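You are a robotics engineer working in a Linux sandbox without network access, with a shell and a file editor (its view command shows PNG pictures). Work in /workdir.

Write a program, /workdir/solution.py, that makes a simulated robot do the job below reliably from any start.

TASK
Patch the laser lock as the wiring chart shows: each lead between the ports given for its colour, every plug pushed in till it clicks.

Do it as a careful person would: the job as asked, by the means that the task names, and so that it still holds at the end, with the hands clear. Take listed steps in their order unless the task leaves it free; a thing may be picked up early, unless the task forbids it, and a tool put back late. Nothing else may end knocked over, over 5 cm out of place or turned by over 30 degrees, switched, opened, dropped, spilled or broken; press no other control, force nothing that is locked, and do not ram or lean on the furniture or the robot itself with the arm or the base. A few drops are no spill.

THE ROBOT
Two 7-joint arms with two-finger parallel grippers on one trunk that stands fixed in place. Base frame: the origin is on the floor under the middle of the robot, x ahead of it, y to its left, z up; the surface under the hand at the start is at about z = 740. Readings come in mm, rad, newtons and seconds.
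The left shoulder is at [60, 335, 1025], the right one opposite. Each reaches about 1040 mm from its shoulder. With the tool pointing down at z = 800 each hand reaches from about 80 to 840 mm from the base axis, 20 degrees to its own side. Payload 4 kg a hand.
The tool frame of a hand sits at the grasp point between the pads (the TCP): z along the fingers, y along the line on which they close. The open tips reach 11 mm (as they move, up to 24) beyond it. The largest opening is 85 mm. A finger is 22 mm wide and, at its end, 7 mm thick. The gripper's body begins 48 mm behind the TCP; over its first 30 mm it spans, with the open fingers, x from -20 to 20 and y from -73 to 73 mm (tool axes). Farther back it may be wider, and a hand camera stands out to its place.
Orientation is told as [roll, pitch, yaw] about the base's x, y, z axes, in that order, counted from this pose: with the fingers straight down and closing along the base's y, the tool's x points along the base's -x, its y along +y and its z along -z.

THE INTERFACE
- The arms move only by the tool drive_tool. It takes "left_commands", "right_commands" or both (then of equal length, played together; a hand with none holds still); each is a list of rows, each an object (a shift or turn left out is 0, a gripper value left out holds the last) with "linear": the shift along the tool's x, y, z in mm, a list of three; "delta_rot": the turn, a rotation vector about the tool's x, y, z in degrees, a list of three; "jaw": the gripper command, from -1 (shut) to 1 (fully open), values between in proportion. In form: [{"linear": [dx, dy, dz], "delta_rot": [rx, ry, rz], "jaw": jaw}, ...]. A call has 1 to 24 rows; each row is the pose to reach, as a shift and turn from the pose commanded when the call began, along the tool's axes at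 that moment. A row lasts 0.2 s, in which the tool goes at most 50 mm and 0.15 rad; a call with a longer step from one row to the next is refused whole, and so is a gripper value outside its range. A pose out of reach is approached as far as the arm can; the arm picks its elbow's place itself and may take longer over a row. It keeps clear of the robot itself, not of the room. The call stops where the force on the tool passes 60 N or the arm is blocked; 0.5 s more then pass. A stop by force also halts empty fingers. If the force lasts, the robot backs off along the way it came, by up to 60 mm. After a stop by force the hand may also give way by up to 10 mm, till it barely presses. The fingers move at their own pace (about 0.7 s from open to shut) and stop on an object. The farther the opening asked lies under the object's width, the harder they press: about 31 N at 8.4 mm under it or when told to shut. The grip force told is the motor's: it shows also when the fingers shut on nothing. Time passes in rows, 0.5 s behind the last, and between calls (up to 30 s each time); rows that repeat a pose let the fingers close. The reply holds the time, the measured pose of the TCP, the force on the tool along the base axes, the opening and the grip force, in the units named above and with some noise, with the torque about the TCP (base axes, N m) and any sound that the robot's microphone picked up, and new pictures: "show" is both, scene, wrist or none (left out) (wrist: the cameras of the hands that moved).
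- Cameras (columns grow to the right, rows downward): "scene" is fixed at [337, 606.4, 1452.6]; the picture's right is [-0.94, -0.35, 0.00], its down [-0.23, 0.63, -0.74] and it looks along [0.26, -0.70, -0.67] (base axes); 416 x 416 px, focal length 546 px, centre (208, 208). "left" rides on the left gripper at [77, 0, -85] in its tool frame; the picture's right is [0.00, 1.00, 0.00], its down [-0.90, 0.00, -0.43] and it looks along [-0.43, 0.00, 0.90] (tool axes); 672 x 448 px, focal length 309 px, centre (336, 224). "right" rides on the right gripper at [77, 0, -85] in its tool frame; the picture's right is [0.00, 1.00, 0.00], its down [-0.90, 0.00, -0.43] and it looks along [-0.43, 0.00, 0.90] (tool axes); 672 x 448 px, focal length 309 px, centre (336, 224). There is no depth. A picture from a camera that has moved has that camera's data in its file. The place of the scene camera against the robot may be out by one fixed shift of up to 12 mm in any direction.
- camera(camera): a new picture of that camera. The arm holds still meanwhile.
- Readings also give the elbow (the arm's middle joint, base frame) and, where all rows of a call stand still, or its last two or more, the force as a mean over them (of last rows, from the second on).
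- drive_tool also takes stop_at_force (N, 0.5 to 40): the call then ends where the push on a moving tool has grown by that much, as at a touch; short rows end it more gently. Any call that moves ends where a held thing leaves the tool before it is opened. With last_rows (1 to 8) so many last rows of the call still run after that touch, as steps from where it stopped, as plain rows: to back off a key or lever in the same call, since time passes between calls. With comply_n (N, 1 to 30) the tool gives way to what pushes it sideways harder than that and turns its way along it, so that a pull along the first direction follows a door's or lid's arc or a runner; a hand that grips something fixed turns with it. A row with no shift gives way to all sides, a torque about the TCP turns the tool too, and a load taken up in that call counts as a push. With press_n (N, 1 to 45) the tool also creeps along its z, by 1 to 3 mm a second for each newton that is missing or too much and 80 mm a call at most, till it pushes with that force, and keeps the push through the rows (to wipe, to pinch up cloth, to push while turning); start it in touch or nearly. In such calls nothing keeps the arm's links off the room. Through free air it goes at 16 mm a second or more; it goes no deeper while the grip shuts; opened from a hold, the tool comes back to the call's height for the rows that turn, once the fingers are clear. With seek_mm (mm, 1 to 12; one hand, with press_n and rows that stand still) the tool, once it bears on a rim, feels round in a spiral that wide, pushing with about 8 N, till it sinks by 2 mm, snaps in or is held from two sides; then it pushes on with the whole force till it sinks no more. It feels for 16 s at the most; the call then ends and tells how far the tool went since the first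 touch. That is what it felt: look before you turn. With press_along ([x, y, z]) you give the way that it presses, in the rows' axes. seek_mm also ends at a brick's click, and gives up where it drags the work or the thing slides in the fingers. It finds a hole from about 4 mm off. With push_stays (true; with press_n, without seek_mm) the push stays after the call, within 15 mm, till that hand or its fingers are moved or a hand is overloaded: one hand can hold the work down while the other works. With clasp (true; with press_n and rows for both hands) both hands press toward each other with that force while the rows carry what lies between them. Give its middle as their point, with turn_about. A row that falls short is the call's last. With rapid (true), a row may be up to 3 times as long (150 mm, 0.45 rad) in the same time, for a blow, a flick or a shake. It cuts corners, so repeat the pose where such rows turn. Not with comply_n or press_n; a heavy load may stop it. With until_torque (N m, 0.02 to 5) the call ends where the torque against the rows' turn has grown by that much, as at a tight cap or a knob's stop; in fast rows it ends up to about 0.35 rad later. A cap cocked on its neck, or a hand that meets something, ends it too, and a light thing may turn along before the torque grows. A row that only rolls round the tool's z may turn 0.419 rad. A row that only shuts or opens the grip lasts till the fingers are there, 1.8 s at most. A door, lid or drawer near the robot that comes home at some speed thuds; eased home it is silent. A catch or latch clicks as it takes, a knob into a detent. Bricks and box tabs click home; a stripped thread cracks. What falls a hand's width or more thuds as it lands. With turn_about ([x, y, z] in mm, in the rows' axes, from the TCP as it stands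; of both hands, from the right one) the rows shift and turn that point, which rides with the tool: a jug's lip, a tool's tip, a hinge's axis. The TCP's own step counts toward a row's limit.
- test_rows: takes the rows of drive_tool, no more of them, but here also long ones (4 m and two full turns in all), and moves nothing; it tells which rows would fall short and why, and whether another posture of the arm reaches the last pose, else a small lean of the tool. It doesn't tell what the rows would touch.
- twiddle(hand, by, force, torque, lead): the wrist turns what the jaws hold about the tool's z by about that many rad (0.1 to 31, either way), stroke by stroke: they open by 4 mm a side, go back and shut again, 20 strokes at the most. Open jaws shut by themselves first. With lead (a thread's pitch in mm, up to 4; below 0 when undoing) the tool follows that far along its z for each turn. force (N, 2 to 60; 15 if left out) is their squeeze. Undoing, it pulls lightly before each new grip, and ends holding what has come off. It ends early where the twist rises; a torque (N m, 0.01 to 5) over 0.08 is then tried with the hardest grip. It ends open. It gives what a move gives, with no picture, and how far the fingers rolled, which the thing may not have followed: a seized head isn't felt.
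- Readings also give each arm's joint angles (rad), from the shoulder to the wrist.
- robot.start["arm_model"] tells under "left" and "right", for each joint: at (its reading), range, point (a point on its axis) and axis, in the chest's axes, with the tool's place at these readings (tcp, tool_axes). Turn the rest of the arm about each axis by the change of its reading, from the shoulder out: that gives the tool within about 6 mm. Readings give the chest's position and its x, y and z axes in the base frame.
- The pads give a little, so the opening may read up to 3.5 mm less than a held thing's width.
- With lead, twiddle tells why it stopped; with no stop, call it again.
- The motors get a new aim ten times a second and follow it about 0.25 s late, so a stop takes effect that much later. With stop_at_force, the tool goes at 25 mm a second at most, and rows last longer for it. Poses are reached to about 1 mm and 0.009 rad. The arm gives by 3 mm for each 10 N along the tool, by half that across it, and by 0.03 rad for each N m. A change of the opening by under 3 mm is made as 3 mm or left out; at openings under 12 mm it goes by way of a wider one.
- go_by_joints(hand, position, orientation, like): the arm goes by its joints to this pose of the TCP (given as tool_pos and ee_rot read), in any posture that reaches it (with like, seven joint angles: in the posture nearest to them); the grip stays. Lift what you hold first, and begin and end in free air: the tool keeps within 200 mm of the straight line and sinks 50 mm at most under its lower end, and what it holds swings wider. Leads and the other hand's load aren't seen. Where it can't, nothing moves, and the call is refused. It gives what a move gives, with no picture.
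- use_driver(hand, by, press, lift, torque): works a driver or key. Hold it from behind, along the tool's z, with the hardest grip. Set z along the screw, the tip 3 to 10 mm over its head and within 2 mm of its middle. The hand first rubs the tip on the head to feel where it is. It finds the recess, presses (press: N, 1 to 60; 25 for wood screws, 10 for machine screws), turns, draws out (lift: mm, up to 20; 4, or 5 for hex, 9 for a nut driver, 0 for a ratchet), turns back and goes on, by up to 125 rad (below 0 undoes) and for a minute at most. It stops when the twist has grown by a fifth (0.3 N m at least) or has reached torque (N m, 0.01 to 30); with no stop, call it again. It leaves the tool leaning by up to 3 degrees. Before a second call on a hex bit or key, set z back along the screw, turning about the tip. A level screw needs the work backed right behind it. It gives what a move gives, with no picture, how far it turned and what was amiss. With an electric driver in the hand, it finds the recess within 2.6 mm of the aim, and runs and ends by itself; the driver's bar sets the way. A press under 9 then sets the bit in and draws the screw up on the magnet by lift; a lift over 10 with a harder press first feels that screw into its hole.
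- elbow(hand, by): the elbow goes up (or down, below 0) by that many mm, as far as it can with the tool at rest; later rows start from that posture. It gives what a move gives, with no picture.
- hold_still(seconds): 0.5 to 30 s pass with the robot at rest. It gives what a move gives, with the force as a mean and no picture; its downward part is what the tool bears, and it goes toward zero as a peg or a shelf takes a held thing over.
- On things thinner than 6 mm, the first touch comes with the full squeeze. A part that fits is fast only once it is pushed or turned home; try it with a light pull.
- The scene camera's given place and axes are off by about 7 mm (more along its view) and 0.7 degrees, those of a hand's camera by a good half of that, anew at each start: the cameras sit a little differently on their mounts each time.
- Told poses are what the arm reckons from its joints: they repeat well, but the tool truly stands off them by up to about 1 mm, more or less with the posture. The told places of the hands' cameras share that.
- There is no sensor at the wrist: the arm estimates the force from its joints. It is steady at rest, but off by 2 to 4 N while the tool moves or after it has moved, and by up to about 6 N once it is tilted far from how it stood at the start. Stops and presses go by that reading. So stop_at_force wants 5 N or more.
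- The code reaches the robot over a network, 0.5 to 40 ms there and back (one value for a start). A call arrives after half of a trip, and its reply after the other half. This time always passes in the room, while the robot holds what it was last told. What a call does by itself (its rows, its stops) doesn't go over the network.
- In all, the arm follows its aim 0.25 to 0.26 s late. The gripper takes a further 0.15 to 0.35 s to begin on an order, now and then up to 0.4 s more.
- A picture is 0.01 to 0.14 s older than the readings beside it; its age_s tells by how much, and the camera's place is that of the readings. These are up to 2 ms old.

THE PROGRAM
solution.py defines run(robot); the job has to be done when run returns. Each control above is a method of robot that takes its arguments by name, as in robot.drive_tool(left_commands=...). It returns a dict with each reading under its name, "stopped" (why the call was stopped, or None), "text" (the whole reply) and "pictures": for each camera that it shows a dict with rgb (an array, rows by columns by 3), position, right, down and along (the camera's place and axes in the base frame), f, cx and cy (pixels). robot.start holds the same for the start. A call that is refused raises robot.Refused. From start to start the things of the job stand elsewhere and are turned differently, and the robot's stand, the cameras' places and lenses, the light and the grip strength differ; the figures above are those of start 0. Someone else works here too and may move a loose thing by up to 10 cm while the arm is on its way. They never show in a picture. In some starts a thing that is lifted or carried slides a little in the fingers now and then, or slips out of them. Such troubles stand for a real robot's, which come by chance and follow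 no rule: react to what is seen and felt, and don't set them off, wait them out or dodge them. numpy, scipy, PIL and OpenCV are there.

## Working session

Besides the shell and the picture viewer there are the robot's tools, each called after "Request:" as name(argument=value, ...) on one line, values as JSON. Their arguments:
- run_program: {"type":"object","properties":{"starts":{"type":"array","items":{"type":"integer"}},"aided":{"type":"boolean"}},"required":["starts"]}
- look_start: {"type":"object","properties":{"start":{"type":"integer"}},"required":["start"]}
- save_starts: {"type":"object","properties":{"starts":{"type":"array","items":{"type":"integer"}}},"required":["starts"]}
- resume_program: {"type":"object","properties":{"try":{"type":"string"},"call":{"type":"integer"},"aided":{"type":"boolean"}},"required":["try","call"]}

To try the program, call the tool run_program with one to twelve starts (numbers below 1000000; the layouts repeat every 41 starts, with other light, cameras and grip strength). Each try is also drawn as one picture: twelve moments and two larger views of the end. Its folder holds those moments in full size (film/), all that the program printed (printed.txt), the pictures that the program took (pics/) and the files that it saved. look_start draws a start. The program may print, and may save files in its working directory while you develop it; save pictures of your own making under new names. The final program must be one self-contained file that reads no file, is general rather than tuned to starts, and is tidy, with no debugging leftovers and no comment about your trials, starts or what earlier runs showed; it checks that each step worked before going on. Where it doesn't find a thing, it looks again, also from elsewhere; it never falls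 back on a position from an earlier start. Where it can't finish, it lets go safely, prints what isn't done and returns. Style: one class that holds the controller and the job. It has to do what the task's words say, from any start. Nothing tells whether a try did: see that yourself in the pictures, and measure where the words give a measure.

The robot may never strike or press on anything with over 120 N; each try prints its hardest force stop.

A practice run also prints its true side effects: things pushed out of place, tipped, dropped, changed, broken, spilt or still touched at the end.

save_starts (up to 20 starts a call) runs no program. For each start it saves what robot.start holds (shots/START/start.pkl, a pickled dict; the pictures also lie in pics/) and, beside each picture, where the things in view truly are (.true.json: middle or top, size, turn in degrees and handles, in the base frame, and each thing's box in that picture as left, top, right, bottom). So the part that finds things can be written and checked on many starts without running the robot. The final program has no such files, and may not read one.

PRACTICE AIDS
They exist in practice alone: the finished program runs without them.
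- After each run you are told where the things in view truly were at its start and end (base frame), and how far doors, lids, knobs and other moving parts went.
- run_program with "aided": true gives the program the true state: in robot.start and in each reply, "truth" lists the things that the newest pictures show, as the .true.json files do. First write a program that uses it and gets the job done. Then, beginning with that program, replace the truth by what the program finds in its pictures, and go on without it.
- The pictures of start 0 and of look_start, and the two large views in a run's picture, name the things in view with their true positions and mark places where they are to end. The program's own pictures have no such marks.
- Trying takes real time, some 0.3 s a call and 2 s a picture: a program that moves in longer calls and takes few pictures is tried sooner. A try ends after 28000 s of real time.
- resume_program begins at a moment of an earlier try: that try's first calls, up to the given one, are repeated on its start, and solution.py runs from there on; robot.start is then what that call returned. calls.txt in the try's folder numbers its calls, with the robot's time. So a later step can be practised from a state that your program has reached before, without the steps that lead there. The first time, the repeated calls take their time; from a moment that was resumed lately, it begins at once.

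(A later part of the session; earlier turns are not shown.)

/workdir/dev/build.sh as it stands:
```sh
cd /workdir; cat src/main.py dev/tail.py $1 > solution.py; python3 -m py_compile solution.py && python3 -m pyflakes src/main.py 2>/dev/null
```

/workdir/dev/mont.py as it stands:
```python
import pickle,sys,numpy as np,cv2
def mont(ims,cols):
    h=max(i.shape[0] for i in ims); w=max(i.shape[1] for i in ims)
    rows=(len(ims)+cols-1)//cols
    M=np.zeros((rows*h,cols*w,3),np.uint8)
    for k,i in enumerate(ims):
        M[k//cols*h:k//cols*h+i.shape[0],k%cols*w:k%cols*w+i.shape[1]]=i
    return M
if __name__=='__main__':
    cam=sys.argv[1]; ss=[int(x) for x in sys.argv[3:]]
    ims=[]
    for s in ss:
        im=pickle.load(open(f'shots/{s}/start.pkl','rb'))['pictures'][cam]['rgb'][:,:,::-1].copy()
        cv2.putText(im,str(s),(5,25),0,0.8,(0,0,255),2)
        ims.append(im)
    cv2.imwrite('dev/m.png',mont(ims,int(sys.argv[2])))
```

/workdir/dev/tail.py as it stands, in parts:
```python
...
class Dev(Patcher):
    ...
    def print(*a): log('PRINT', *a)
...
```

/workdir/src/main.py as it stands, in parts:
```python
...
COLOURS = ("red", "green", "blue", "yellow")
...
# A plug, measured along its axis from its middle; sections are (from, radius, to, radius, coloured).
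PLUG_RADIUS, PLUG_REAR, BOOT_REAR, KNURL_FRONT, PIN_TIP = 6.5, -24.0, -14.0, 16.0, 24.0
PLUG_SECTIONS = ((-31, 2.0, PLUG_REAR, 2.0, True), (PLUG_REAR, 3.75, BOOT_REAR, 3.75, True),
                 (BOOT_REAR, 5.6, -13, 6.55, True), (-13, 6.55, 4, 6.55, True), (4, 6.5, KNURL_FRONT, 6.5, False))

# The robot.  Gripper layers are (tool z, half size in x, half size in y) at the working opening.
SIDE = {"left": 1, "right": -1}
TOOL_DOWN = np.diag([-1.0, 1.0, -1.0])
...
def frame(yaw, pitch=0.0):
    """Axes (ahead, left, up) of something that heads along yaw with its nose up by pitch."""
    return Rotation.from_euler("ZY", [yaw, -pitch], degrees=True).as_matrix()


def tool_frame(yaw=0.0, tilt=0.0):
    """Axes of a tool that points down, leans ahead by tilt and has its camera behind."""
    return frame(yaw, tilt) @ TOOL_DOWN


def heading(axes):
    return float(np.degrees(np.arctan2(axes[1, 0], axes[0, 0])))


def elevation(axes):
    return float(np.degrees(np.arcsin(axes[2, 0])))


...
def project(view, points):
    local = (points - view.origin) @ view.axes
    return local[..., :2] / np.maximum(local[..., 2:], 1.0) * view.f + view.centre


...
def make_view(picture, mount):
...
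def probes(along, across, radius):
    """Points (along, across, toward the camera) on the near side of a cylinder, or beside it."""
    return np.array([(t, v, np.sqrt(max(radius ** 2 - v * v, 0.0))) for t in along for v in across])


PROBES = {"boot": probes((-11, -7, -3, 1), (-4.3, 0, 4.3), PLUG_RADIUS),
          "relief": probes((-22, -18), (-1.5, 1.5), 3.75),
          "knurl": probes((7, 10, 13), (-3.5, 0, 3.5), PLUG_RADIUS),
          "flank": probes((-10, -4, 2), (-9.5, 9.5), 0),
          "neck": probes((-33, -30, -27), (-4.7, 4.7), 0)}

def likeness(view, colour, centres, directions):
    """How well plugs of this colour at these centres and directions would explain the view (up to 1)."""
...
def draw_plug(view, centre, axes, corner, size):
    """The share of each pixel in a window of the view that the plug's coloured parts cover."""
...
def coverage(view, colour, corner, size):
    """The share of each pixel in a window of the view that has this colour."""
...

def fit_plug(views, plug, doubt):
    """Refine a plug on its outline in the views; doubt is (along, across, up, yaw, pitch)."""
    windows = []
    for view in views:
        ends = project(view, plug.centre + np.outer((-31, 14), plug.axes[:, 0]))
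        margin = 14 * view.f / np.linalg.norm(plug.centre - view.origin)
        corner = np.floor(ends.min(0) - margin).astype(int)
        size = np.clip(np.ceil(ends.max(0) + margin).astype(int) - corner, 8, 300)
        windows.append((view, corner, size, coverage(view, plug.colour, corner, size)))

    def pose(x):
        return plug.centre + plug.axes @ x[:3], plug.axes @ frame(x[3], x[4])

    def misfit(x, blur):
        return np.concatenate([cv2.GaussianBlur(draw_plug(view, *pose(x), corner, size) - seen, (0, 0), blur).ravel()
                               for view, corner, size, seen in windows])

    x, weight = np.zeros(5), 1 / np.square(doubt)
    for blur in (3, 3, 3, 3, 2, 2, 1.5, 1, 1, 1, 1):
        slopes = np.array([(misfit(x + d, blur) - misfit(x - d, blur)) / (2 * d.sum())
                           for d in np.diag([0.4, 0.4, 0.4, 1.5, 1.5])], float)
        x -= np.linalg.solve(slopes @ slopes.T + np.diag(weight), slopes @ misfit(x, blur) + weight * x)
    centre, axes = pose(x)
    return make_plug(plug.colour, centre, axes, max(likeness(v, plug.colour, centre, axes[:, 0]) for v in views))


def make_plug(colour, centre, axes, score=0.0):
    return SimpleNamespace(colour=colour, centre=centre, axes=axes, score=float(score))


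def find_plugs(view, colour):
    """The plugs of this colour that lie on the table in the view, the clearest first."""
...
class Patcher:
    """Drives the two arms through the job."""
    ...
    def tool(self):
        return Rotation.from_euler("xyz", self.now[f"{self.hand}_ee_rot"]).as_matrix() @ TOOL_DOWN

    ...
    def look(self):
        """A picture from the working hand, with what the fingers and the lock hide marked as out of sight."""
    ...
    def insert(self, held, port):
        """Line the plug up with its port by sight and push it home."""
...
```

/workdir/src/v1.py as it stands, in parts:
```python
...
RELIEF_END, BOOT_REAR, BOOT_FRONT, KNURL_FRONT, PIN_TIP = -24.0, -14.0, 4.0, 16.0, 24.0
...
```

Request:
run_program(starts=[1], aided=true)

```text
start 1: the program ran to its end; ended at 433 s after 300 calls; force stops 0; side effects: none; picture: runs/009_start1/film.png
truly, at the start (base frame, mm): yellow patch lead middle [287.0, 80.0, 743.0]; yellow plug middle [392.0, 126.0, 746.0], turned -83.0 degrees; yellow plug middle [400.0, 61.0, 746.0], turned -83.0 degrees; blue patch lead middle [325.0, 190.0, 743.0]; blue plug middle [404.0, 272.0, 746.0], turned -61.0 degrees; blue plug middle [436.0, 214.0, 746.0], turned -61.0 degrees; green patch lead middle [323.0, -216.0, 743.0]; green plug middle [419.0, -155.0, 746.0], turned -75.0 degrees; green plug middle [437.0, -219.0, 746.0], turned -75.0 degrees; red patch lead middle [323.0, -26.0, 743.0]; red plug middle [438.0, -17.0, 746.0], turned -102.0 degrees; red plug middle [424.0, -81.0, 746.0], turned -102.0 degrees; coil spacer middle [530.0, -387.0, 779.0], turned -90.0 degrees; lock chassis middle [576.0, 12.0, 790.0], turned -90.0 degrees; coil spacer middle [530.0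, -435.0, 779.0], turned -90.0 degrees; trap coil middle [400.0, -429.0, 749.0], turned -86.0 degrees
truly, at the end (base frame, mm): yellow patch lead middle [287.0, 80.0, 743.0]; yellow plug middle [400.0, 61.0, 746.0], turned -84.0 degrees; blue plug middle [411.0, 81.0, 747.0], turned -97.0 degrees; green patch lead middle [325.0, -106.0, 745.0]; green plug middle [420.0, -5.0, 747.0], turned -49.0 degrees; green plug middle [419.0, -108.0, 746.0], turned -58.0 degrees; red patch lead middle [330.0, -110.0, 744.0]; red plug middle [442.0, -20.0, 747.0], turned -68.0 degrees; red plug middle [420.0, -153.0, 747.0], turned -64.0 degrees; heat shield middle [490.0, 435.0, 797.0], turned -90.0 degrees; coil spacer middle [530.0, -387.0, 779.0], turned -90.0 degrees; coil spacer middle [530.0, -435.0, 779.0], turned -90.0 degrees; coil spacer middle [530.0, -483.0, 779.0], turned -90.0 degrees; steel nozzle middle [365.0, 410.0, 762.0], turned -90.0 degrees; trap coil middle [400.0, -429.0, 749.0], turned -86.0 degrees; spacer stand middle [530.0, -435.0, 751.0], turned -90.0 degrees
0 filled; t 432.8 ; notes 14
```

```bash
cd /workdir; head -75 runs/009_start1/log.txt | cut -c1-210; grep PRINT runs/009_start1/log.txt | sort | uniq -c
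```

```text
      #1 go_by l t4.0 p[449.7, 399.9, 1030.0] r[-0.2  0.1 -0.2] F[ 0.2  0.4 -0.4] w85.2 q[-1.   0.8 -1.7  1.6  0.8  1.6  2.5]
      #2 go_by r t6.0 p[450.2, -400.0, 1030.2] r[0.3 0.  0.1] F[ 2.4 -0.1 -0.5] w85.2 q[-1.   0.8 -1.7  1.6  0.8  1.6  2.5]
      #3 drive r t9.4 p[400.4, -0.1, 977.9] r[ -0.3 -35.1   0.3] F[ 3.1 -1.6  2.3] w85.2 q[ 0.3  0.5 -1.1  1.9  1.2  1.2  1.2]
      #4 LOOK find_panel
      #5 drive r t11.3 p[399.1, -47.9, 899.5] r[  0.1 -35.   -0.2] F[1.6 0.8 1.7] w85.2 q[ 0.3  0.6 -1.   2.2  1.4  1.1  0.9]
      #6 LOOK calibrate
      #7 drive r t13.6 p[439.4, -47.2, 830.8] r[  0.1 -21.9  27.8] F[0.  0.6 1.7] w85.2 q[-0.   0.8 -1.1  2.1  1.5  0.8  1.6]
      #8 LOOK calibrate
      #9 drive r t16.3 p[438.7, -47.4, 829.6] r[  0.  -22.  -27.8] F[ 1.5 -2.5  0.3] w85.2 q[ 0.3  0.8 -0.9  1.8  1.2  1.1  0.8]
      #10 LOOK calibrate
      #11 drive r t18.5 p[450.0, -48.1, 805.4] r[ -0.3 -10.1  -0.2] F[2.2 0.2 1.5] w85.2 q[ 0.1  1.  -1.1  1.8  1.2  1.   1.5]
      #12 LOOK calibrate
      #13 drive r t20.5 p[469.2, -47.7, 889.6] r[ 0.1 -5.   0.1] F[ 0.6 -1.6  2.4] w85.2 q[-0.   0.9 -1.2  1.6  1.   1.2  1.8]
      #14 LOOK calibrate
CAL right [508.5  10.4 781.4  -0.2] [-1.5 -0.6  0.7] [ 0.2 -0.2  0.2] [-1.5 -1.6 -0.6]
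      #15 go_by r t23.8 p[450.1, -400.2, 1029.9] r[ 0.2 -0.2 -0.1] F[-0.4 -0.9  1.1] w85.2 q[-1.   0.8 -1.7  1.6  0.8  1.6  2.5]
      #16 drive l t27.1 p[401.0, 72.6, 899.2] r[  0.1 -35.3  -0.1] F[0.2 1.5 0.6] w85.2 q[ 0.2  0.6 -1.1  2.2  1.5  1.1  0.9]
      #17 LOOK calibrate
      #18 drive l t29.3 p[438.3, 72.5, 829.8] r[  0.2 -22.   28.3] F[ 0.1  0.3 -0.7] w85.2 q[ 0.3  0.8 -0.9  1.9  1.2  1.1  0.8]
      #19 LOOK calibrate
      #20 drive l t32.3 p[439.3, 72.6, 829.9] r[  0.1 -22.  -28.2] F[-0.2  0.5  0.8] w85.2 q[-0.1  0.8 -1.1  2.1  1.5  0.8  1.6]
      #21 LOOK calibrate
      #22 drive l t34.5 p[448.6, 72.6, 805.3] r[-0.1 -9.7  0.1] F[-1.2  1.9 -0.5] w85.2 q[ 0.   0.9 -1.1  1.9  1.2  1.   1.5]
      #23 LOOK calibrate
      #24 drive l t36.4 p[468.5, 73.2, 889.8] r[-0.2 -5.   0. ] F[0.2 0.4 0.3] w85.2 q[-0.1  0.9 -1.2  1.7  0.9  1.2  1.8]
      #25 LOOK calibrate
CAL left [509.1  13.8 783.6   0.2] [-1.5 -1.4  2.3] [-0.5 -0.3  0.5] [-0.9  1.8  1.6]
      #26 drive l t38.2 p[448.6, 13.0, 1010.6] r[ 0.  -0.1 -0.2] F[0.7 1.5 0.5] w22.8 q[ 0.1  0.8 -1.3  1.3  0.8  1.5  1.9]
      #27 LOOK survey
   seen yellow [390.8 127.7 746.7] yaw 8 pitch -0.1 score 1.00 0.036 | truth [392.0, 126.0, 746.0] yaw 7.0 tilt 90 err [-1.2  1.7  0.7]
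   seen yellow [399.7  62.2 746.5] yaw 8 pitch 0.0 score 1.00 0.004 | truth [400.0, 61.0, 746.0] yaw 7.0 tilt 90 err [-0.3  1.2  0.5]
   seen blue [435.8 215.4 746.5] yaw 29 pitch 0.6 score 1.00 0.000 | truth [436.0, 214.0, 746.0] yaw 29.0 tilt 90 err [-0.2  1.4  0.5]
   seen blue [403.6 273.3 746.5] yaw 29 pitch 0.7 score 1.00 0.018 | truth [404.0, 272.0, 746.0] yaw 29.0 tilt 90 err [-0.4  1.3  0.5]
   seen green [ 436.9 -219.5  746.5] yaw 15 pitch 0.1 score 1.00 0.047 | truth [437.0, -219.0, 746.0] yaw 15.0 tilt 90 err [-0.1 -0.5  0.5]
   seen green [ 419.2 -155.3  746.5] yaw 16 pitch 0.1 score 1.00 0.016 | truth [419.0, -155.0, 746.0] yaw 15.0 tilt 90 err [ 0.2 -0.3  0.5]
   seen red [423.2 -79.8 746.5] yaw -12 pitch 0.2 score 1.00 0.029 | truth [424.0, -81.0, 746.0] yaw -12.0 tilt 90 err [-0.8  1.2  0.5]
   seen red [437.1 -15.  746.5] yaw -12 pitch 0.2 score 1.00 0.018 | truth [438.0, -17.0, 746.0] yaw -12.0 tilt 90 err [-0.9  2.   0.5]
CHOOSE blue [435.8 215.4 746.5] yaw 29 pitch 0.6 score 1.00 0.000 | truth [436.0, 214.0, 746.0] yaw 29.0 tilt 90 err [-0.2  1.4  0.5] 3 left #27
      #28 drive l t40.9 p[457.3, 228.0, 889.7] r[-0.3 -0.2 29.4] F[-0.7  2.7  0. ] w22.8 q[-0.5  0.8 -1.2  1.8  0.8  1.1  1.6]
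      #29 LOOK sight_plug
      #30 drive l t42.4 p[429.9, 211.8, 890.4] r[ 0.3 -9.9 29.1] F[-0.  1. -0.] w22.8 q[-0.4  0.6 -1.2  2.   0.9  1.   1.4]
      #31 drive l t44.7 p[428.6, 211.5, 801.3] r[ -0.1 -10.   29.2] F[-0.9  0.6 -0.3] w22.8 q[-0.2  0.8 -0.9  2.1  1.2  0.8  1.1]
      #32 LOOK pick
      #33 drive l t46.2 p[430.7, 211.9, 779.0] r[ -0.1 -10.   29.2] F[-1.2  1.2 -0.7] w22.8 q[-0.2  0.8 -0.9  2.1  1.3  0.8  1. ]
      #34 drive l t46.9 p[430.3, 213.1, 778.3] r[  0.4 -10.2  28.6] F[-1.   0.1  0.4] w22.8 q[-0.2  0.8 -0.9  2.1  1.3  0.8  1. ]
      #35 drive l t47.7 p[430.8, 212.1, 779.3] r[ -0.2 -10.   29.2] F[-1.3  0.5  0.1] w22.8 q[-0.2  0.8 -0.9  2.1  1.3  0.8  1. ]
      #36 drive l t48.4 p[429.4, 212.0, 778.2] r[ -0.1 -10.   29.2] F[-1.   0.4  0.2] w22.8 q[-0.2  0.8 -0.9  2.1  1.3  0.8  1. ]
      #37 drive l t49.7 p[429.9, 212.2, 766.7] r[ -0.1 -10.   29.2] F[-0.3  1.2 -0.6] w22.8 q[-0.2  0.8 -0.9  2.1  1.3  0.8  1. ]
      #38 drive l t51.2 p[429.8, 212.3, 766.7] r[ -0.1 -10.   29.2] F[-0.4  1.1 -0.6] w12.7 q[-0.2  0.8 -0.9  2.1  1.3  0.8  1. ]
      #39 drive l t53.1 p[430.4, 212.0, 792.1] r[ -0.1 -10.   29.2] F[0.4 1.  0.2] w12.7 q[-0.2  0.8 -0.9  2.1  1.2  0.8  1.1]
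      #40 LOOK pick
  HELD [-6.4  1.1 22.1] tilt 16.9 prior [-5.1 -0.  21.3] blue [438.7 217.9 771.4] yaw 29 pitch 26.9 score 0.82 0.000 | truth [436.0, 215.0, 772.0] yaw 29.0 tilt 90 err [ 2.7  2.9 -0.6]
      #41 drive l t55.7 p[430.3, 211.6, 840.8] r[ -0.1 -10.   29.2] F[-0.2  2.  -1.4] w12.7 q[-0.3  0.7 -1.   2.1  1.   0.9  1.2]
      #42 drive l t61.5 p[456.7, 81.1, 840.8] r[ 0.3 17.3  0. ] F[ 0.9  3.2 -0.8] w13.3 q[-0.1  1.1 -1.2  1.4  0.8  1.4  2. ]
      #43 drive l t64.0 p[457.4, 81.7, 806.2] r[-0.2 16.7 -0.1] F[-0.   3.5  1. ] w13.3 q[-0.1  1.2 -1.1  1.4  0.8  1.4  2. ]
      #44 LOOK insert
  HELD [-6.6  1.3 22.7] tilt 22.5 prior [-6.4  1.1 22.1] blue [457.2  82.9 782.6] yaw -0 pitch 5.7 score 0.93 0.000 | truth [454.0, 81.0, 785.0] yaw 1.0 tilt 64 err [ 3.2  1.9 -2.4]
      #45 drive l t65.9 p[477.4, 81.7, 807.8] r[-0.3 21.8  0.2] F[0.5 2.9 0.3] w13.3 q[-0.   1.2 -1.1  1.3  0.8  1.5  2.1] stopped in row 2 (left hand): the force on the tool changed by as much as was asked; th
PRINT Trying again: the plug could not be carried on.
      #46 drive l t68.8 p[419.1, 81.5, 807.1] r[-0.3 21.8  0.2] F[ 2.6  1.7 -0.7] w12.7 q[-0.1  1.2 -1.1  1.5  0.7  1.4  2. ]
      #47 drive l t70.9 p[418.9, 81.7, 774.8] r[-0.3 21.9  0.2] F[0.6 3.6 0.4] w12.7 q[-0.1  1.2 -1.1  1.5  0.8  1.3  2. ] stopped in row 5 (left hand): the force on the tool changed by as much as was asked; th
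      #48 drive l t72.5 p[419.1, 82.1, 775.6] r[-0.3 21.8  0.2] F[1.8 4.2 1.5] w22.8 q[-0.1  1.2 -1.1  1.5  0.8  1.3  2. ]
      #49 drive l t74.1 p[419.3, 81.4, 890.1] r[-0.3 21.8  0.2] F[ 1.3  2.7 -0.5] w23.1 q[-0.1  1.  -1.2  1.4  0.6  1.5  2. ]
      #50 drive l t75.8 p[448.9, 14.4, 1009.7] r[-0.1  0.   0. ] F[0.5 1.  0.6] w23.1 q[ 0.1  0.8 -1.2  1.3  0.7  1.5  1.9]
      #51 LOOK survey
   seen yellow [399.2  62.1 746.5] yaw 8 pitch 0.2 score 1.00 0.153 | truth [400.0, 61.0, 746.0] yaw 6.0 tilt 90 err [-0.8  1.1  0.5]
   seen yellow [390.9 127.8 746.5] yaw 8 pitch -0.2 score 1.00 0.045 | truth [392.0, 126.0, 746.0] yaw 7.0 tilt 90 err [-1.1  1.8  0.5]
   seen blue [407.5 268.6 746.4] yaw 47 pitch 1.0 score 1.00 0.000 | truth [408.0, 268.0, 747.0] yaw 48.0 tilt 90 err [-0.5  0.6 -0.6]
   seen blue [409.5  81.6 746.5] yaw -4 pitch 0.2 score 1.00 0.431 | truth [410.0, 80.0, 747.0] yaw -4.0 tilt 90 err [-0.5  1.6 -0.5]
   seen green [ 419.1 -155.4  746.4] yaw 15 pitch 0.2 score 1.00 0.011 | truth [419.0, -155.0, 746.0] yaw 15.0 tilt 90 err [ 0.1 -0.4  0.4]
   seen green [ 436.9 -219.5  746.4] yaw 15 pitch 0.6 score 1.00 0.052 | truth [437.0, -219.0, 746.0] yaw 15.0 tilt 90 err [-0.1 -0.5  0.4]
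   seen red [423.  -79.7 746.5] yaw -12 pitch 0.2 score 1.00 0.031 | truth [424.0, -81.0, 746.0] yaw -12.0 tilt 90 err [-1.   1.3  0.5]
   seen red [436.9 -15.  746.5] yaw -12 pitch 0.3 score 1.00 0.026 | truth [438.0, -17.0, 746.0] yaw -12.0 tilt 90 err [-1.1  2.   0.5]
CHOOSE blue [407.5 268.6 746.4] yaw 47 pitch 1.0 score 1.00 0.000 | truth [408.0, 268.0, 747.0] yaw 48.0 tilt 90 err [-0.5  0.6 -0.6] 2 left #51
      #52 drive l t78.8 p[424.3, 286.9, 889.7] r[ 0.   0.1 47.1] F[-0.2  1.6 -0.4] w23.1 q[-0.7  0.6 -1.1  2.   0.7  1.   1.5]
      3 PRINT Trying again: CURRENT MOD does not show where it was.
      2 PRINT Trying again: PIEZO IN does not show where it was.
      2 PRINT Trying again: SERVO FAST does not show where it was.
      1 PRINT Trying again: something lies under the fingers at the green plug.
      1 PRINT Trying again: something lies under the fingers at the red plug.
      3 PRINT Trying again: something lies under the fingers at the yellow plug.
      1 PRINT Trying again: the blue plug did not click into DETECTOR OUT.
      1 PRINT Trying again: the plug could not be carried on.
```

```bash
cd /workdir; ls runs/009_start1/pics | head -30 | tr '\n' ' '; cat > dev/off.py <<'E'
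import sys,pickle,glob,json
sys.path.insert(0,'/workdir/src'); sys.path.insert(0,'/workdir/dev')
from main import *
from mont import mont
np.set_printoptions(suppress=True,precision=1,linewidth=200)
def load(run):
    D=pickle.load(open(f'/workdir/runs/{run}/D.pkl','rb'))
    F=sorted(f for f in glob.glob(f'/workdir/runs/{run}/pics/*.png') if not f.split('/')[-1].startswith('000'))
    F.sort(key=lambda f:int(f.split('/')[-1].split('_')[0]))
    for d,f in zip(D,F): d['file']=f
    return D
def viewof(d):
    p=dict(d['pic']); p['rgb']=cv2.imread(d['file'])[:,:,::-1].copy()
    v=make_view(p,d['mount'])
    P=Patcher.__new__(Patcher); P.hand=d['hand']; P.filled=d['filled']; P.panels={} if d['panel'] is None else {d['hand']:d['panel']}; P.mounts={d['hand']:d['mount']}
    P.now={d['hand']+'_tool_pos':d['tool'][0],d['hand']+'_ee_rot':Rotation.from_matrix(d['tool'][1]@TOOL_DOWN).as_euler('xyz'),d['hand']+'_width':d['width']}
    P.robot=SimpleNamespace(camera=lambda camera:{'pictures':{camera:p}})
    return P.look(),P
def overlay(v,plug,z=5,size=(70,120)):
    size=np.array(size); corner=np.round(project(v,plug.centre-8*plug.axes[:,0])-size/2).astype(int)
    im=cv2.getRectSubPix(v.rgb[:,:,::-1].copy(),tuple(size),tuple(corner+(size-1)/2))
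    cov=coverage(v,plug.colour,corner,size); dr=draw_plug(v,plug.centre,plug.axes,corner,size)
    up=lambda a:cv2.resize(a,None,fx=z,fy=z,interpolation=cv2.INTER_CUBIC)
    a=up(im); b=up((np.dstack([cov]*3)*255).astype(np.uint8))
    cs,_=cv2.findContours((up(dr)>.5).astype(np.uint8),cv2.RETR_LIST,cv2.CHAIN_APPROX_NONE)
    for x in(a,b): cv2.drawContours(x,cs,-1,(255,0,255),1)
    return np.hstack([a,b])[::-1,::-1].copy()
E
cat > dev/t6.py <<'E'
from off import *
D=load('009_start1'); ims=[]
for d in D:
    if d['call'] in(40,):
        v,P=viewof(d); tcp,tool=d['tool']; print(d['file'])
        pl=make_plug('blue',tcp+tool@[-5.1,0,21.3],frame(29.2))
        ims.append(overlay(v,pl,7)); f=fit_plug([v],pl,(3,2,1,.4,8)); print(elevation(f.axes),f.centre-pl.centre); ims.append(overlay(v,f,7))
cv2.imwrite('/workdir/dev/m.png',mont(ims,2))
E
cd dev; python3 t6.py
```

```text
000_left.json 000_left.png 000_right.json 000_right.png 000_scene.json 000_scene.png 005_right.json 005_right.png 008_right.json 008_right.png 010_right.json 010_right.png 012_right.json 012_right.png 015_right.json 015_right.png 017_right.json 017_right.png 021_left.json 021_left.png 024_left.json 024_left.png 026_left.json 026_left.png 029_left.json 029_left.png 031_left.json 031_left.png 033_left.json 033_left.png /workdir/runs/009_start1/pics/049_left.png
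30.04447164248287 [ 2.   2.4 -1.6]
```

View /workdir/dev/m.png

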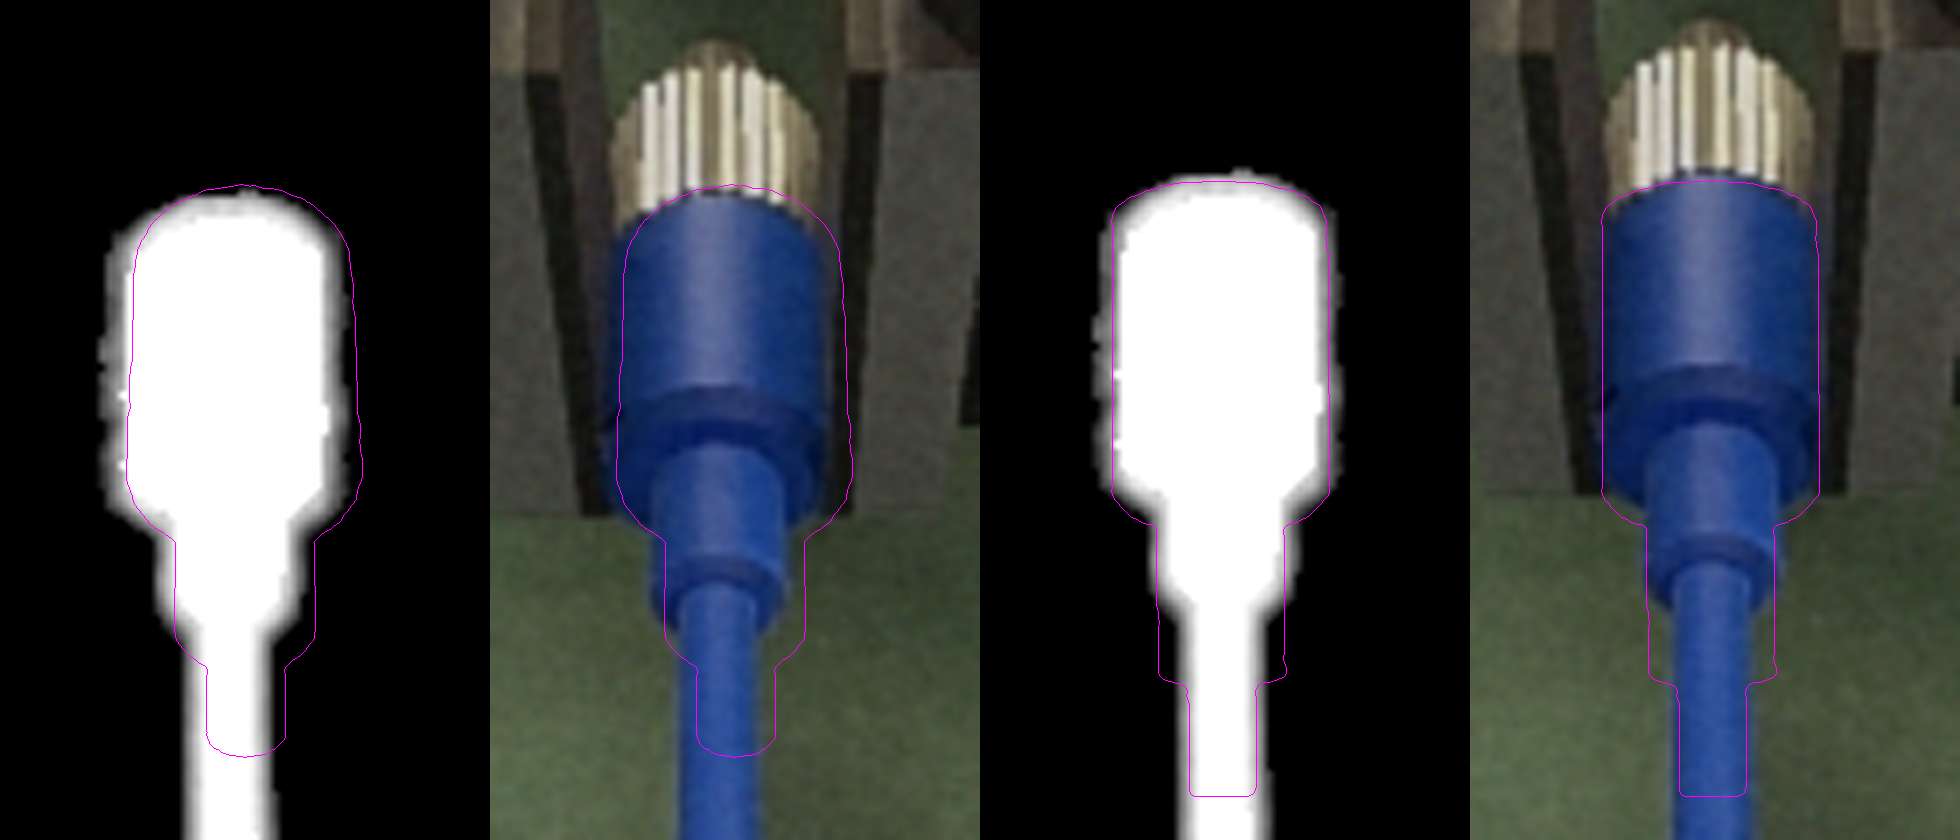

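```bash
cd /workdir; python3 - <<'E'
s=open('src/main.py').read()
s=s.replace("PLUG_SECTIONS = ((-31, 2.0,","PLUG_SECTIONS = ((-45, 2.0,")
a=s.index('def fit_plug'); b=s.index('def make_plug')
s=s[:a]+'''def fit_plug(views, plug, doubt):
    """Refine a plug on its outline in the views; doubt is (along, across, up, yaw, pitch)."""
    windows = []
    for view in views:
        rear, front = project(view, plug.centre + np.outer((-32, 14), plug.axes[:, 0]))
        margin = 14 * view.f / np.linalg.norm(plug.centre - view.origin)
        corner = np.floor(np.minimum(rear, front) - margin).astype(int)
        size = np.clip(np.ceil(np.maximum(rear, front) + margin).astype(int) - corner, 8, 300)
        pixels = np.stack(np.meshgrid(*map(np.arange, size)), -1) + corner
        before_cord = ((pixels - rear) @ (front - rear) > 0).astype(np.float32)
        windows.append((view, corner, size, coverage(view, plug.colour, corner, size), before_cord))

    def pose(x):
        return plug.centre + plug.axes @ x[:3], plug.axes @ frame(x[3], x[4])

    def misfit(x, blur):
        errors = [(draw_plug(view, *pose(x), corner, size) - seen) * used for view, corner, size, seen, used in windows]
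        return np.concatenate([cv2.GaussianBlur(error, (0, 0), blur).ravel() for error in errors])

    x, weight = np.zeros(5), 1 / np.square(doubt)
    for blur in (3, 3, 3, 3, 2, 2, 1.5, 1, 1, 1, 1):
        slopes = np.array([(misfit(x + d, blur) - misfit(x - d, blur)) / (2 * d.sum())
                           for d in np.diag([0.4, 0.4, 0.4, 1.5, 1.5])], float)
        x -= np.linalg.solve(slopes @ slopes.T + np.diag(weight), slopes @ misfit(x, blur) + weight * x)
    centre, axes = pose(x)
    return make_plug(plug.colour, centre, axes, max(likeness(v, plug.colour, centre, axes[:, 0]) for v in views))


'''+s[b:]
open('src/main.py','w').write(s)
E
cat > dev/t7.py <<'E'
from off import *
import main
C=pickle.load(open('/workdir/dev/cal.pkl','rb'))
np.set_printoptions(precision=2)
items=[]
for s in (3,4,7,8,19,23,27,31):
    D=pickle.load(open(f'/workdir/runs/008_start{s}/D.pkl','rb'))
    for d in D:
        if d['tag'] not in('top','pre'): continue
        v=make_view(d['pic'],C[s,d['hand']][1])
        for c in COLOURS:
            for p in find_plugs(v,c):
                uv=project(v,p.centre)
                if p.score>.95 and np.linalg.norm(p.centre-v.origin)<230 and abs(uv[0]-336)<200 and 70<uv[1]<245:
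                    if any(np.linalg.norm(p.centre-t['centre'])<6 and t['tilt']==90 and t['centre'][2]==746 for t in d['truth'] if t['name']==c+' plug'):
                        items.append([v,make_plug(c,np.r_[p.centre[:2],746.5],frame(heading(p.axes))),d['tag']])
print(len(items))
def setm(m): main.PLUG_SECTIONS=((-45,m[0],m[1],m[0],True),(m[1],m[2],m[3],m[2],True),(m[3],m[4],m[3]+1.5,m[5],True),(m[3]+1.5,m[5],4,m[5],True),(4,m[6],16,m[6],False))
def cost(m,sel):
    setm(m); out=[]
    for v,p,_ in sel:
        rear,front=project(v,p.centre+np.outer((-32,14),p.axes[:,0])); corner=np.floor(np.minimum(rear,front)-30).astype(int); size=np.ceil(np.maximum(rear,front)+30).astype(int)-corner
        px=np.stack(np.meshgrid(*map(np.arange,size)),-1)+corner; used=((px-rear)@(front-rear)>0)
        out.append(cv2.GaussianBlur(((draw_plug(v,p.centre,p.axes,corner,size)-coverage(v,p.colour,corner,size))*used).astype(np.float32),(0,0),1).ravel())
    return np.concatenate(out)
for name,sel in [('all',items[::2])]+[(c,[i for i in items if i[1].colour==c][:12]) for c in COLOURS]:
    m=np.array([2,-24,3.75,-14,5.6,6.55,6.5]) if name=='all' else m0.copy()
    for it in range(5):
        setm(m)
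        for i in sel: i[1]=fit_plug([i[0]],i[1],(3,3,.01,5,.01))
        for k in range(2):
            J=np.array([(cost(m+d,sel)-cost(m-d,sel))/.5 for d in np.eye(7)*.25]); m=m-np.linalg.solve(J@J.T+np.eye(7)*1,J@cost(m,sel))
    print(name,len(sel),m)
    if name=='all': m0=m.copy()
E
cd dev; time python3 t7.py
```

```text
117
all 59 [  2.01 -21.03   3.59 -12.76   5.14   6.45   6.5 ]
red 12 [  1.95 -21.02   3.51 -12.67   5.11   6.42   6.5 ]
green 12 [  1.91 -21.04   3.46 -12.64   4.96   6.38   6.5 ]
blue 12 [  1.92 -21.1    3.52 -12.86   5.08   6.36   6.5 ]
yellow 12 [  2.19 -21.02   3.74 -12.69   5.24   6.63   6.5 ]
real	0m41.326s
user	0m45.477s
sys	0m0.916s
```

```bash
cd /workdir; python3 - <<'E'
s=open('src/main.py').read()
s=s.replace("PLUG_RADIUS, PLUG_REAR, BOOT_REAR, KNURL_FRONT, PIN_TIP = 6.5, -24.0, -14.0, 16.0, 24.0","PLUG_RADIUS, PLUG_REAR, BOOT_REAR, BOOT_FRONT, KNURL_FRONT, PIN_TIP = 6.5, -21.7, -13.4, 3.3, 16.0, 24.0")
a=s.index('PLUG_SECTIONS = '); b=s.index('# The robot.')
s=s[:a]+'''PLUG_SECTIONS = ((-45, 2.0, PLUG_REAR, 2.0, True), (PLUG_REAR, 3.55, BOOT_REAR, 3.55, True),
                 (BOOT_REAR, 5.1, -12, 6.45, True), (-12, 6.45, BOOT_FRONT, 6.45, True),
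                 (BOOT_FRONT, PLUG_RADIUS, KNURL_FRONT, PLUG_RADIUS, False))

'''+s[b:]
s=s.replace('"boot": probes((-11, -7, -3, 1)','"boot": probes((-10, -7, -3, 0)').replace('"relief": probes((-22, -18), (-1.5, 1.5), 3.75)','"relief": probes((-20, -17), (-1.5, 1.5), 3.5)').replace('probes((-33, -30, -27), (-4.7, 4.7), 0)','probes((-31, -28, -25), (-4.7, 4.7), 0)')
open('src/main.py','w').write(s)
E
cat > dev/t6.py <<'E'
from off import *
D=load(sys.argv[1]); ims=[]
for d in D:
    if d['tag'] in('pick','insert') and d['width']<15:
        v,P=viewof(d); tcp,tool=d['tool']
        t=min([t for t in d['truth'] if 'plug' in t['name']],key=lambda t:np.linalg.norm(t['centre']-tcp)); c=t['name'].split()[0]
        pl=make_plug(c,tcp+tool@[-5.1,0,21.3],tool@tool_frame(0,10).T)
        out=[]
        for sz in (1,10):
            f=fit_plug([v],pl,(5,2,sz,.4,8)); out.append(f'{elevation(f.axes)-(t["tilt"]-90):5.1f} {(f.centre-t["centre"])@frame(heading(f.axes))} {f.score:.2f}')
        print(d['call'],d['hand'][0],d['tag'],c,t['tilt'],*out)
        ims.append(overlay(v,f,4))
cv2.imwrite('/workdir/dev/m.png',mont(ims[:12],3))
E
cd dev; python3 t6.py 009_start1
```

```text
40 l pick blue 90   1.7 [ 2.6  1.1 -0.3] 0.89   2.5 [ 3.2  1.1 -0.8] 0.89
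44 l insert blue 64   2.1 [ 1.5  1.9 -0.5] 1.00   2.4 [ 1.6  1.9 -0.8] 1.00
63 l pick blue 90   1.6 [3.2 0.6 0.3] 1.00   2.9 [ 3.9  0.6 -0.2] 1.00
67 l insert blue 61   2.3 [ 1.3  2.  -0.2] 0.98   2.6 [ 1.5  2.1 -0.6] 0.98
98 l pick green 90   0.8 [ 3.2  1.6 -1.3] 1.00   4.3 [ 5.8  1.7 -3.4] 1.00
102 l insert green 63   0.4 [ 1.1  1.7 -0.8] 0.97   1.9 [ 1.6  1.7 -2.1] 0.98
121 l pick green 90   2.7 [ 1.9  2.5 -1.9] 0.90   6.7 [ 4.8  2.6 -4.2] 0.90
125 l insert green 62   1.4 [ 1.2  2.  -0.6] 1.00   1.6 [ 1.3  2.  -1. ] 1.00
208 l pick red 90  -0.4 [0.8 2.1 0.6] 1.00   2.5 [ 3.   2.1 -1.2] 1.00
212 l insert red 58   0.6 [1.1 1.1 1.2] 1.00   2.1 [ 1.6  1.1 -0.2] 1.00
228 l pick green 90   0.1 [ 4.   1.5 -2.1] 0.99   2.3 [ 6.   1.5 -3.8] 0.98
232 l insert green 58   1.1 [ 1.7  2.  -0.5] 1.00   2.8 [ 2.1  2.  -1.6] 1.00
251 l pick green 90   0.5 [ 2.1  2.4 -1.9] 0.99   3.3 [ 4.4  2.4 -3.7] 0.99
255 l insert green 62   1.8 [ 0.9  1.5 -0.8] 1.00   2.8 [ 1.4  1.5 -2. ] 1.00
271 l pick red 90   0.7 [1.8 2.1 0.4] 1.00   1.5 [ 2.5  2.1 -0.2] 1.00
275 l insert red 61   1.2 [1.  1.8 0.6] 1.00   1.2 [1.  1.8 0.6] 1.00
291 l pick green 90   0.0 [ 2.2  1.2 -0.4] 1.00   3.2 [ 4.5  1.2 -2.3] 1.00
295 l insert green 58   0.6 [ 1.2  2.6 -0.6] 0.98   2.1 [ 1.6  2.6 -1.9] 0.98
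```

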